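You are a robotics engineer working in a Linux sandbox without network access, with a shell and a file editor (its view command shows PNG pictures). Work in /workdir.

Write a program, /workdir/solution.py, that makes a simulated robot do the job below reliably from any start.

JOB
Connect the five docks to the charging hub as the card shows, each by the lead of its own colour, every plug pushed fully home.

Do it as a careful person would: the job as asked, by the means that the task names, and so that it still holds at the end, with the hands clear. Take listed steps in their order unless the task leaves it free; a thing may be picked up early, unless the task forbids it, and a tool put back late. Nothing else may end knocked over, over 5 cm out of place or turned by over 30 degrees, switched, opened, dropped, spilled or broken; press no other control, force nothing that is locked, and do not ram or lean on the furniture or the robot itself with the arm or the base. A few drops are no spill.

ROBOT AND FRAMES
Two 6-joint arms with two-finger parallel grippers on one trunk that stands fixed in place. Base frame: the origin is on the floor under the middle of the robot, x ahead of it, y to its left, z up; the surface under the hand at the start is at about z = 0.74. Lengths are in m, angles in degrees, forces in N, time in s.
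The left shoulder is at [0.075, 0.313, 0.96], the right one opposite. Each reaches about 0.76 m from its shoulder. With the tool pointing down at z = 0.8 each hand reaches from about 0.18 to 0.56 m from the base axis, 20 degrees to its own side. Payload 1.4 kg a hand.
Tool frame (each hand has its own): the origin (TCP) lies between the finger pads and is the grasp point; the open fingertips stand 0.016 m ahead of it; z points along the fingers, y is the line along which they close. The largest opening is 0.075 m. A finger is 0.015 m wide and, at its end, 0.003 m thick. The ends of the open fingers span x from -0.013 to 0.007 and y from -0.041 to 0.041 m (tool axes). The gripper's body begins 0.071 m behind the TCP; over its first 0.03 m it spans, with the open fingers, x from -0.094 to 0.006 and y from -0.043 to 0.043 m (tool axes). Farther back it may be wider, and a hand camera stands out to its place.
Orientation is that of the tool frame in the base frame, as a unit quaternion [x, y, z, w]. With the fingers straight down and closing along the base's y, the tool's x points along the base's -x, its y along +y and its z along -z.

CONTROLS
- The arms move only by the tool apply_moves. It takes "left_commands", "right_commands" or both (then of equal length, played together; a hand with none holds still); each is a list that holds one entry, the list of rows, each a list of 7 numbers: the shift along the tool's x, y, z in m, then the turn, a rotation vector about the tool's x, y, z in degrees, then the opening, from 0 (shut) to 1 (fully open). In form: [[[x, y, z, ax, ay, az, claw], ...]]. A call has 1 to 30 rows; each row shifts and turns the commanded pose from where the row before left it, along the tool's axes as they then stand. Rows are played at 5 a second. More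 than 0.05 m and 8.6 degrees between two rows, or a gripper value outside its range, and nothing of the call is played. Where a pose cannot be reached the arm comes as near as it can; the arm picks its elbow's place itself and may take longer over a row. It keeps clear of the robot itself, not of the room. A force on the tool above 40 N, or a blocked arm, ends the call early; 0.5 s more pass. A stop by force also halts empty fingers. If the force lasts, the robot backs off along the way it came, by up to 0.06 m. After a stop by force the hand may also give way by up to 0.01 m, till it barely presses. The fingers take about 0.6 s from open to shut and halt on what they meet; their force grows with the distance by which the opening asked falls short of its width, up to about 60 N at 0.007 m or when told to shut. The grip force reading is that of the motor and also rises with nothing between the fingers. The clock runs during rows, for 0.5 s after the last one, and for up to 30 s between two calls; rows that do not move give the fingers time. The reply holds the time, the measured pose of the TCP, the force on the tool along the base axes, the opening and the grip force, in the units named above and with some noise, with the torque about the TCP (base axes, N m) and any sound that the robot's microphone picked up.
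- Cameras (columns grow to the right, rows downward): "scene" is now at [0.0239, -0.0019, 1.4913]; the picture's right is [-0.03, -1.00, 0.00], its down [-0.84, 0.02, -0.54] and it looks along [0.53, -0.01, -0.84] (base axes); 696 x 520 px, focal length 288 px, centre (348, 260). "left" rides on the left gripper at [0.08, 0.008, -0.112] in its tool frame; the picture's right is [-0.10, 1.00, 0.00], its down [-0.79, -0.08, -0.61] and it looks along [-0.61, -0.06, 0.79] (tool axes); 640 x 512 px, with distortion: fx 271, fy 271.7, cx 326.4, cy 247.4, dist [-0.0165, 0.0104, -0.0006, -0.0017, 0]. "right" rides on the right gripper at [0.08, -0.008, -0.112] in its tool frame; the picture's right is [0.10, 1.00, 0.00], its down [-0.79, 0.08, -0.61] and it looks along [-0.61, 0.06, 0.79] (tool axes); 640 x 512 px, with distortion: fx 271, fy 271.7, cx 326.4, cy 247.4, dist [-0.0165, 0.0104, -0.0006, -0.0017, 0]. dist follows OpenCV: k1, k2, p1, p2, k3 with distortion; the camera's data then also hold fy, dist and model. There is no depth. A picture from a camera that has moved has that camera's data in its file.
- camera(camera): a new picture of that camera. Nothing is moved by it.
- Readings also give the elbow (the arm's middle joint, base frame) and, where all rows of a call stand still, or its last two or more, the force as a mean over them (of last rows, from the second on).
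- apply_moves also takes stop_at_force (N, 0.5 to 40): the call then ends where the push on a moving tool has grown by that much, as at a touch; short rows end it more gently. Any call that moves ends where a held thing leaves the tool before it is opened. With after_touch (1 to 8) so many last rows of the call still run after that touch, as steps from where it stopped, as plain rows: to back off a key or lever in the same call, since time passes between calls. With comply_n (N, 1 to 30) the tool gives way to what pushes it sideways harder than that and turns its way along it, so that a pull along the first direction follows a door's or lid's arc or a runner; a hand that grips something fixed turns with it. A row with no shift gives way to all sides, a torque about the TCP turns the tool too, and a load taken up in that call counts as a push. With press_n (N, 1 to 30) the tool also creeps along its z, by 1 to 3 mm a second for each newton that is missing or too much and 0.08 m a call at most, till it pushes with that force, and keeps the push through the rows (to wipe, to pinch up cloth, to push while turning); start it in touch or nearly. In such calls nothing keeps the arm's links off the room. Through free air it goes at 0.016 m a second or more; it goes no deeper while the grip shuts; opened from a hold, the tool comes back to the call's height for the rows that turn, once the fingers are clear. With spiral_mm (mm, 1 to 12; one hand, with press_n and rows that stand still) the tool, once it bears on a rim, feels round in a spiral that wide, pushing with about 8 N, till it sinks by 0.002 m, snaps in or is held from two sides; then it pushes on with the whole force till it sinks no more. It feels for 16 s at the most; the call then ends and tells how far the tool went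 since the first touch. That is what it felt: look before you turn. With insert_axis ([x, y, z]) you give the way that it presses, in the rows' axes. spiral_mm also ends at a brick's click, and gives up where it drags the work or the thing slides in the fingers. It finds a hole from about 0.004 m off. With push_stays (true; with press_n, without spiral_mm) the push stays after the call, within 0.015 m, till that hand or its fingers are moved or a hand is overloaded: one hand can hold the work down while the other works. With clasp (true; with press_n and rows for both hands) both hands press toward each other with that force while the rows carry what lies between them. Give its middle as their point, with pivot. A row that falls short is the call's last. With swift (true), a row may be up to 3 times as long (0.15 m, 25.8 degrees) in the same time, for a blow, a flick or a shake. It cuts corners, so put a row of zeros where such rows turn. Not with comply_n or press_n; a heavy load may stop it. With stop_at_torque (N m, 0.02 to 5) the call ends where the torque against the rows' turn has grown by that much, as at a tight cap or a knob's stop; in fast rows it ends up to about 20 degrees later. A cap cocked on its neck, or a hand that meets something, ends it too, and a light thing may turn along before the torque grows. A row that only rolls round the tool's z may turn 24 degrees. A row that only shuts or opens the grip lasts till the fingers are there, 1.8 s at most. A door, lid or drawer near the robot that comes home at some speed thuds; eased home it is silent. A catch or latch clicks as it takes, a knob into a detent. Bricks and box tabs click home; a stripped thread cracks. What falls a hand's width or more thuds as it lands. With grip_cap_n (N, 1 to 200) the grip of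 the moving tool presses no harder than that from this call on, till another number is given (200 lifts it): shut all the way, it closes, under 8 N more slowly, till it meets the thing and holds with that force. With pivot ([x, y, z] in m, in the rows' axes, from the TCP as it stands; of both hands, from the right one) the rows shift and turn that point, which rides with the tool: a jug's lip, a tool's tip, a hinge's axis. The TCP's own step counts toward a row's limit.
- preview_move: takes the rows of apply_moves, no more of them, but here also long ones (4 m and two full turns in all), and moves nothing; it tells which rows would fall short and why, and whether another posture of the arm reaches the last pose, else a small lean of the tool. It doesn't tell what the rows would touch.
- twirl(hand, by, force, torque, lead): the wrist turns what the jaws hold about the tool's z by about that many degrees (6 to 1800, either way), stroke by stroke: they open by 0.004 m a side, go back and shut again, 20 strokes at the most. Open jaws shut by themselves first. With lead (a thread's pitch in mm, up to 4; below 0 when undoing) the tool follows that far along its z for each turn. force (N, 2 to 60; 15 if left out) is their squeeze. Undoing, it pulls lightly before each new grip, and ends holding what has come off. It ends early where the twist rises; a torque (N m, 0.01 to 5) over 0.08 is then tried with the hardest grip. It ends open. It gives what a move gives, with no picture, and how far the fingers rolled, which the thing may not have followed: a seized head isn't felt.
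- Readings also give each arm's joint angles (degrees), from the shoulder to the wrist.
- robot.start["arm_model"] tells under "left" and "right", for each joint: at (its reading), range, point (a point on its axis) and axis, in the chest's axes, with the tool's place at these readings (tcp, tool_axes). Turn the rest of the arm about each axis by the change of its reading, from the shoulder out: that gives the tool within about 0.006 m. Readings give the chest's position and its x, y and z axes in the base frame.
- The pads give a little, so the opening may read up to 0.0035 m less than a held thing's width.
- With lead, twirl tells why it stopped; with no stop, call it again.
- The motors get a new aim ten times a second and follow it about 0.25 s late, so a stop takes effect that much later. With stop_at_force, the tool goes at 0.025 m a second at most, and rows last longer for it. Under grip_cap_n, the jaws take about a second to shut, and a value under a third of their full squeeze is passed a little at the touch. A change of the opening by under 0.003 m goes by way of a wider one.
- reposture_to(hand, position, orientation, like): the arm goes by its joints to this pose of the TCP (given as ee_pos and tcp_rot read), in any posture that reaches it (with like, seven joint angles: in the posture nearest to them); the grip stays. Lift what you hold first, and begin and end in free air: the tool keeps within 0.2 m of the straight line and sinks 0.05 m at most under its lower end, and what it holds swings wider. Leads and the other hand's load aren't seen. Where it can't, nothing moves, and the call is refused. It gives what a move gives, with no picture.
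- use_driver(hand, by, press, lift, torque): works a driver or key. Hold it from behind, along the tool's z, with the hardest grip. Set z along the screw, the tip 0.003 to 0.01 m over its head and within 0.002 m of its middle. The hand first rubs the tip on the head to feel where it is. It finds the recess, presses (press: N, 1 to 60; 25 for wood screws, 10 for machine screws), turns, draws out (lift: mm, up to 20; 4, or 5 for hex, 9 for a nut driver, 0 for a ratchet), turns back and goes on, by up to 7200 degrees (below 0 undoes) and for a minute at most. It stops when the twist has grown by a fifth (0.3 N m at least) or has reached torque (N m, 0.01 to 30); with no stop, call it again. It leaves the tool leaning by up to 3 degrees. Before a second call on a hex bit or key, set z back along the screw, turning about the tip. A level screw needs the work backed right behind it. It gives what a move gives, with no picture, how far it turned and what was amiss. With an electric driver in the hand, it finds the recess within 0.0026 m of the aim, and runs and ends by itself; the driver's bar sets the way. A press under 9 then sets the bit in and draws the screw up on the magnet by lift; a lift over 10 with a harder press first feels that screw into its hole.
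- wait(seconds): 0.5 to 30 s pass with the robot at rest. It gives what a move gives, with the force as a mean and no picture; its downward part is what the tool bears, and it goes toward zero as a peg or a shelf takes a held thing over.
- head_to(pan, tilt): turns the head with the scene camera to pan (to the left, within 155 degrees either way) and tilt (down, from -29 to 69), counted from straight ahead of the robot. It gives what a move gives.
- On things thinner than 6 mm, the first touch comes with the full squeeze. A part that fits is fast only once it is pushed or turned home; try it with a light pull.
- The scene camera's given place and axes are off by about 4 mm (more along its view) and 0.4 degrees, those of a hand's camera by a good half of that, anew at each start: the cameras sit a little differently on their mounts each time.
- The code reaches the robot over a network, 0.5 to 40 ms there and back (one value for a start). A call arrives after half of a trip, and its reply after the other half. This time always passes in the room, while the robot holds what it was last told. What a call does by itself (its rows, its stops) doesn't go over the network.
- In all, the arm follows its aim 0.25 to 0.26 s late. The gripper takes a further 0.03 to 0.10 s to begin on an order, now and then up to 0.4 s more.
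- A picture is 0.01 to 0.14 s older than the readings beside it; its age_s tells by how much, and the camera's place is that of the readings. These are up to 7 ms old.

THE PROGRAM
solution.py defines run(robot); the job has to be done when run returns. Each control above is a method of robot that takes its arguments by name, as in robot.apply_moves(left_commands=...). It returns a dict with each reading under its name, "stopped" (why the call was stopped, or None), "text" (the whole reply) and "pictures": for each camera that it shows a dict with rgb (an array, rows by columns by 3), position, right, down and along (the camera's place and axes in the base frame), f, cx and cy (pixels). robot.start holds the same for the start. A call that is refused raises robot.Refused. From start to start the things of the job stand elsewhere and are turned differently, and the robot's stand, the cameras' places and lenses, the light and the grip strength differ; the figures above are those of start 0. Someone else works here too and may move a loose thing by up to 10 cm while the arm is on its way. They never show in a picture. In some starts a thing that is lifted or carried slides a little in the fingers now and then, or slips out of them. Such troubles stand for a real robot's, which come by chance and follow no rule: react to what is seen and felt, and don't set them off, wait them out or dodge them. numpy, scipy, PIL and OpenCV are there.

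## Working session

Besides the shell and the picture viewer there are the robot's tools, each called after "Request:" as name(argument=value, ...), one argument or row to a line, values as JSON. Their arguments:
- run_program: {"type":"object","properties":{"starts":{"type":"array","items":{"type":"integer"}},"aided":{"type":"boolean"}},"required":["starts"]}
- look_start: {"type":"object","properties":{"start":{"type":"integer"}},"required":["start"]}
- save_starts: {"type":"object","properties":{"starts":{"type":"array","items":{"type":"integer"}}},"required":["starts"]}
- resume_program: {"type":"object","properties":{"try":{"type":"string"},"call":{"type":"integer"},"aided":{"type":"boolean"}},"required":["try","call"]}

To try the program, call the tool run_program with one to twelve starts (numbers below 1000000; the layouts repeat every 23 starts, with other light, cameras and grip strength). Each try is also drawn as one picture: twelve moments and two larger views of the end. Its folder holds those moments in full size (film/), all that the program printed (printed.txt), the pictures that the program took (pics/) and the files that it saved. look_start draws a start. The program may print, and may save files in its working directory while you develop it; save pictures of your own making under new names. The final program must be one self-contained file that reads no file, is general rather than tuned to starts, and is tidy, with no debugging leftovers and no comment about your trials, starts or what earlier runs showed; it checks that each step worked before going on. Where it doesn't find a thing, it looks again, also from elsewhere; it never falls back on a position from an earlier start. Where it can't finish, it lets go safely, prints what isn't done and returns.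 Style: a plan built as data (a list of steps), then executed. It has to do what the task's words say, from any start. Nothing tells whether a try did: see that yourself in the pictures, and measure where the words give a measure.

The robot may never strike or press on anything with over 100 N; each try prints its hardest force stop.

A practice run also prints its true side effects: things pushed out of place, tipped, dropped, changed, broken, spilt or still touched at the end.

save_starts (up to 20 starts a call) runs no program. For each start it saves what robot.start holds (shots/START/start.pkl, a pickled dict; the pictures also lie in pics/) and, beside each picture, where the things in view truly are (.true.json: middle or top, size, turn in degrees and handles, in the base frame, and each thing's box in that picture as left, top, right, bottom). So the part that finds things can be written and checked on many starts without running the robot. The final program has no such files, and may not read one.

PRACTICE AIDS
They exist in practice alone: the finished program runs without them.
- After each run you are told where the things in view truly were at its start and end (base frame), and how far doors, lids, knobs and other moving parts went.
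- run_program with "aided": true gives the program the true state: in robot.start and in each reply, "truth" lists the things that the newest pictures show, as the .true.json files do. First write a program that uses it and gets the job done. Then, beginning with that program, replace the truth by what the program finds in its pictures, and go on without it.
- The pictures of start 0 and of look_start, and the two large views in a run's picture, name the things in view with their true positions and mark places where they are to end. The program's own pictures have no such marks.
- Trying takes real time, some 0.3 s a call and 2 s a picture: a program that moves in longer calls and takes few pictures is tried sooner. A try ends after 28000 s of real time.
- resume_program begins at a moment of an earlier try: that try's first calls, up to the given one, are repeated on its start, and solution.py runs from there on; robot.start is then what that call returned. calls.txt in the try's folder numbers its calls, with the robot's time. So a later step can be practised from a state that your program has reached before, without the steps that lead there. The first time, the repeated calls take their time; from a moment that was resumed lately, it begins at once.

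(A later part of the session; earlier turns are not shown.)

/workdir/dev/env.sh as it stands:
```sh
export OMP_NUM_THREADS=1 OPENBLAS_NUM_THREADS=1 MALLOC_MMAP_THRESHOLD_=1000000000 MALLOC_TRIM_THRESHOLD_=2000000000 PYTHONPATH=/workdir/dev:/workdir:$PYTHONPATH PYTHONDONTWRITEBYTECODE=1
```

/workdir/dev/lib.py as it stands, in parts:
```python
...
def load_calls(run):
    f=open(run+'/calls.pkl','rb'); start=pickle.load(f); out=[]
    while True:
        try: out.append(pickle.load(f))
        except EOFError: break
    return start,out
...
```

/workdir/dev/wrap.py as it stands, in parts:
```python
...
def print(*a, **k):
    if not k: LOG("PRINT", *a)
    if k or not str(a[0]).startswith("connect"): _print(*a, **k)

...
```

Request:
run_program(
  starts=[3,8,14,17],
  aided=true,
)

```text
start 3: the program ran to its end; ended at 1360 s after 538 calls; force stops 0; side effects: none; picture: runs/035_start3/film.png
truly, at the start (base frame, m): blue charging lead middle [0.515, 0.425, 0.742]; blue hub plug middle [0.448, 0.335, 0.746], turned 165.0 degrees; blue dock plug middle [0.53, 0.315, 0.746], turned 165.0 degrees; red charging lead middle [0.664, 0.389, 0.742]; red dock plug middle [0.674, 0.279, 0.746], turned 163.0 degrees; yellow charging lead middle [0.346, 0.42, 0.742]; yellow hub plug middle [0.308, 0.314, 0.746], turned -178.0 degrees; yellow dock plug middle [0.392, 0.317, 0.746], turned -178.0 degrees; green charging lead middle [0.332, -0.489, 0.742]; green hub plug middle [0.333, -0.377, 0.746], turned -23.0 degrees; green dock plug middle [0.411, -0.409, 0.746], turned -23.0 degrees; orange charging lead middle [0.536, -0.497, 0.742]; orange hub plug middle [0.549, -0.386, 0.746], turned -29.0 degrees; orange dock plug middle [0.622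, -0.427, 0.746], turned -29.0 degrees; cordless flashlight middle [0.559, -0.212, 0.854], turned -90.0 degrees; cordless wine opener middle [0.559, -0.292, 0.875], turned -90.0 degrees
truly, at the end (base frame, m): blue charging lead middle [0.383, 0.093, 0.749]; blue hub plug middle [0.47, -0.038, 0.77], turned -91.0 degrees; blue dock plug middle [0.469, 0.232, 0.77], turned -90.0 degrees; red charging lead middle [0.368, 0.118, 0.752]; red hub plug middle [0.47, -0.006, 0.77], turned -91.0 degrees; red dock plug middle [0.469, 0.152, 0.77], turned -90.0 degrees; yellow charging lead middle [0.367, -0.024, 0.748]; yellow hub plug middle [0.47, -0.102, 0.77], turned -90.0 degrees; yellow dock plug middle [0.471, 0.072, 0.77], turned -90.0 degrees; green charging lead middle [0.37, -0.206, 0.749]; green hub plug middle [0.47, -0.134, 0.769], turned -89.0 degrees; green dock plug middle [0.471, -0.292, 0.77], turned -90.0 degrees; orange charging lead middle [0.372, -0.174, 0.75]; orange hub plug middle [0.47, -0.071, 0.77], turned -88.0 degrees; orange dock plug middle [0.469, -0.212, 0.77], turned -90.0 degrees; cordless wine opener middle [0.559, -0.292, 0.875], turned -90.0 degrees
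Not connected: nothing

start 8: the program ran to its end; ended at 960 s after 480 calls; force stops 0; side effects: none; picture: runs/035_start8/film.png
truly, at the start (base frame, m): blue charging lead middle [0.353, 0.318, 0.742]; blue hub plug middle [0.334, 0.207, 0.746], turned -168.0 degrees; blue dock plug middle [0.415, 0.226, 0.746], turned -168.0 degrees; red charging lead middle [0.675, 0.437, 0.742]; red hub plug middle [0.647, 0.328, 0.746], turned -172.0 degrees; yellow charging lead middle [0.426, 0.414, 0.743]; yellow hub plug middle [0.385, 0.309, 0.746], turned -180.0 degrees; yellow dock plug middle [0.469, 0.31, 0.746], turned -179.0 degrees; green charging lead middle [0.361, -0.44, 0.742]; green hub plug middle [0.353, -0.328, 0.746], turned -18.0 degrees; green dock plug middle [0.433, -0.353, 0.746], turned -18.0 degrees; orange charging lead middle [0.684, -0.364, 0.742]; orange hub plug middle [0.673, -0.252, 0.746], turned -16.0 degrees; orange dock plug middle [0.753, -0.277, 0.746], turned -16.0 degrees; cordless pepper mill middle [0.559, 0.152, 0.862], turned -90.0 degrees; cordless salt mill middle [0.559, 0.232, 0.862], turned -90.0 degrees
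truly, at the end (base frame, m): blue charging lead middle [0.381, 0.093, 0.748]; blue hub plug middle [0.47, -0.038, 0.77], turned -90.0 degrees; blue dock plug middle [0.469, 0.232, 0.77], turned -90.0 degrees; red charging lead middle [0.368, 0.12, 0.751]; red hub plug middle [0.47, -0.006, 0.77], turned -91.0 degrees; red dock plug middle [0.469, 0.152, 0.769], turned -91.0 degrees; yellow charging lead middle [0.373, -0.008, 0.751]; yellow hub plug middle [0.47, -0.102, 0.77], turned -90.0 degrees; yellow dock plug middle [0.471, 0.072, 0.77], turned -90.0 degrees; green charging lead middle [0.371, -0.202, 0.749]; green hub plug middle [0.47, -0.134, 0.77], turned -90.0 degrees; green dock plug middle [0.471, -0.292, 0.77], turned -90.0 degrees; orange charging lead middle [0.37, -0.178, 0.751]; orange hub plug middle [0.47, -0.07, 0.77], turned -89.0 degrees; orange dock plug middle [0.469, -0.212, 0.77], turned -90.0 degrees; cordless wine opener middle [0.559, -0.292, 0.875], turned -90.0 degrees
Not connected: nothing

start 14: the program ran to its end; ended at 892 s after 452 calls; force stops 2, the hardest at 40 N; side effects: porch salt mill tipped; porch pepper mill tipped; porch milk whisk tipped; porch milk whisk was pushed out of place; porch pepper mill was pushed out of place; porch salt mill was pushed out of place; picture: runs/035_start14/film.png
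truly, at the start (base frame, m): blue charging lead middle [0.41, 0.295, 0.745]; blue hub plug middle [0.321, 0.194, 0.746], turned -174.0 degrees; blue dock plug middle [0.404, 0.204, 0.746], turned -174.0 degrees; red charging lead middle [0.689, 0.395, 0.742]; red hub plug middle [0.644, 0.292, 0.746], turned 178.0 degrees; red dock plug middle [0.728, 0.291, 0.746], turned 178.0 degrees; yellow charging lead middle [0.331, 0.364, 0.742]; yellow hub plug middle [0.338, 0.253, 0.746], turned -155.0 degrees; yellow dock plug middle [0.414, 0.288, 0.746], turned -155.0 degrees; green charging lead middle [0.348, -0.44, 0.742]; green hub plug middle [0.323, -0.331, 0.746], turned -9.0 degrees; green dock plug middle [0.406, -0.344, 0.746], turned -9.0 degrees; orange charging lead middle [0.633, -0.478, 0.742]; cordless salt mill middle [0.559, 0.232, 0.862], turned -90.0 degrees; cordless pepper mill middle [0.559, 0.152, 0.862], turned -90.0 degrees; cordless milk whisk middle [0.559, 0.072, 0.872], turned -90.0 degrees
truly, at the end (base frame, m): blue charging lead middle [0.382, 0.141, 0.749]; blue hub plug middle [0.47, -0.038, 0.77], turned -90.0 degrees; blue dock plug middle [0.468, 0.23, 0.77], turned -81.0 degrees; red charging lead middle [0.371, 0.097, 0.749]; red hub plug middle [0.47, -0.006, 0.77], turned -90.0 degrees; red dock plug middle [0.469, 0.152, 0.77], turned -90.0 degrees; yellow charging lead middle [0.363, -0.025, 0.747]; yellow hub plug middle [0.469, -0.103, 0.769], turned -88.0 degrees; yellow dock plug middle [0.47, 0.072, 0.77], turned -91.0 degrees; green charging lead middle [0.389, -0.205, 0.754]; green hub plug middle [0.47, -0.134, 0.77], turned -89.0 degrees; green dock plug middle [0.47, -0.292, 0.769], turned -91.0 degrees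; orange charging lead middle [0.37, -0.182, 0.754]; orange hub plug middle [0.387, -0.084, 0.746], turned -86.0 degrees; orange dock plug middle [0.469, -0.212, 0.77], turned -89.0 degrees; cordless wine opener middle [0.559, -0.292, 0.875], turned -90.0 degrees
make_sure blue dock: the left arm stopped short: stopped in row 20 (left hand): the force on the tool passed its limit at 40 N (the readings are from after the stop); the commanded pose is now the measured one
make_sure blue dock: the left arm stopped short: stopped in row 22 (left hand): the arm was blocked; the commanded pose is now the measured one
make_sure blue dock: the left arm stopped short: stopped in row 3 (left hand): the arm was blocked; the commanded pose is now the measured one
make_sure green hub: the green hub plug is not in its socket
Not connected: the orange hub plug

start 17: the program ran to its end; ended at 2602 s after 1182 calls; force stops 2, the hardest at 40 N; side effects: none; picture: runs/035_start17/film.png
truly, at the start (base frame, m): blue charging lead middle [0.415, 0.256, 0.743]; blue hub plug middle [0.324, 0.169, 0.746], turned 174.0 degrees; blue dock plug middle [0.407, 0.162, 0.746], turned 174.0 degrees; red charging lead middle [0.675, 0.321, 0.742]; red hub plug middle [0.587, 0.251, 0.746], turned 150.0 degrees; yellow charging lead middle [0.374, 0.364, 0.742]; yellow hub plug middle [0.312, 0.271, 0.746], turned 169.0 degrees; yellow dock plug middle [0.395, 0.254, 0.746], turned 169.0 degrees; green charging lead middle [0.444, -0.578, 0.742]; green hub plug middle [0.409, -0.471, 0.746], turned -3.0 degrees; green dock plug middle [0.492, -0.476, 0.746], turned -3.0 degrees; orange charging lead middle [0.56, -0.531, 0.743]; orange hub plug middle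 [0.513, -0.418, 0.746], turned -13.0 degrees; orange dock plug middle [0.594, -0.438, 0.746], turned -13.0 degrees; cordless flashlight middle [0.559, -0.262, 0.854], turned -90.0 degrees; cordless wine opener middle [0.559, -0.342, 0.875], turned -90.0 degrees
truly, at the end (base frame, m): blue charging lead middle [0.369, 0.101, 0.751]; blue hub plug middle [0.47, -0.087, 0.77], turned -92.0 degrees; blue dock plug middle [0.466, 0.179, 0.766], turned -80.0 degrees; red charging lead middle [0.43, -0.179, 0.786]; red hub plug middle [0.385, 0.041, 0.749], turned 41.0 degrees; red dock plug middle [0.501, -0.179, 0.802], turned -114.0 degrees; yellow charging lead middle [0.385, -0.07, 0.747]; yellow hub plug middle [0.469, -0.152, 0.769], turned -89.0 degrees; yellow dock plug middle [0.411, 0.114, 0.746], turned -21.0 degrees; green charging lead middle [0.341, -0.233, 0.752]; green hub plug middle [0.439, -0.157, 0.746], turned -132.0 degrees; green dock plug middle [0.471, -0.342, 0.77], turned -90.0 degrees; orange charging lead middle [0.363, -0.26, 0.761]; orange hub plug middle [0.47, -0.12, 0.77], turned -89.0 degrees; orange dock plug middle [0.415, -0.186, 0.749], turned -64.0 degrees; cordless wine opener middle [0.559, -0.342, 0.875], turned -90.0 degrees
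make_sure blue hub: the blue hub plug is not in its socket
make_sure orange hub: the orange hub plug is not in its socket
make_sure yellow dock: the yellow dock plug is not in its socket
make_sure blue hub: the blue hub plug is not in its socket
make_sure yellow hub: the yellow hub plug is not in its socket
make_sure orange dock: the orange dock plug is not in its socket
CAPPED
```

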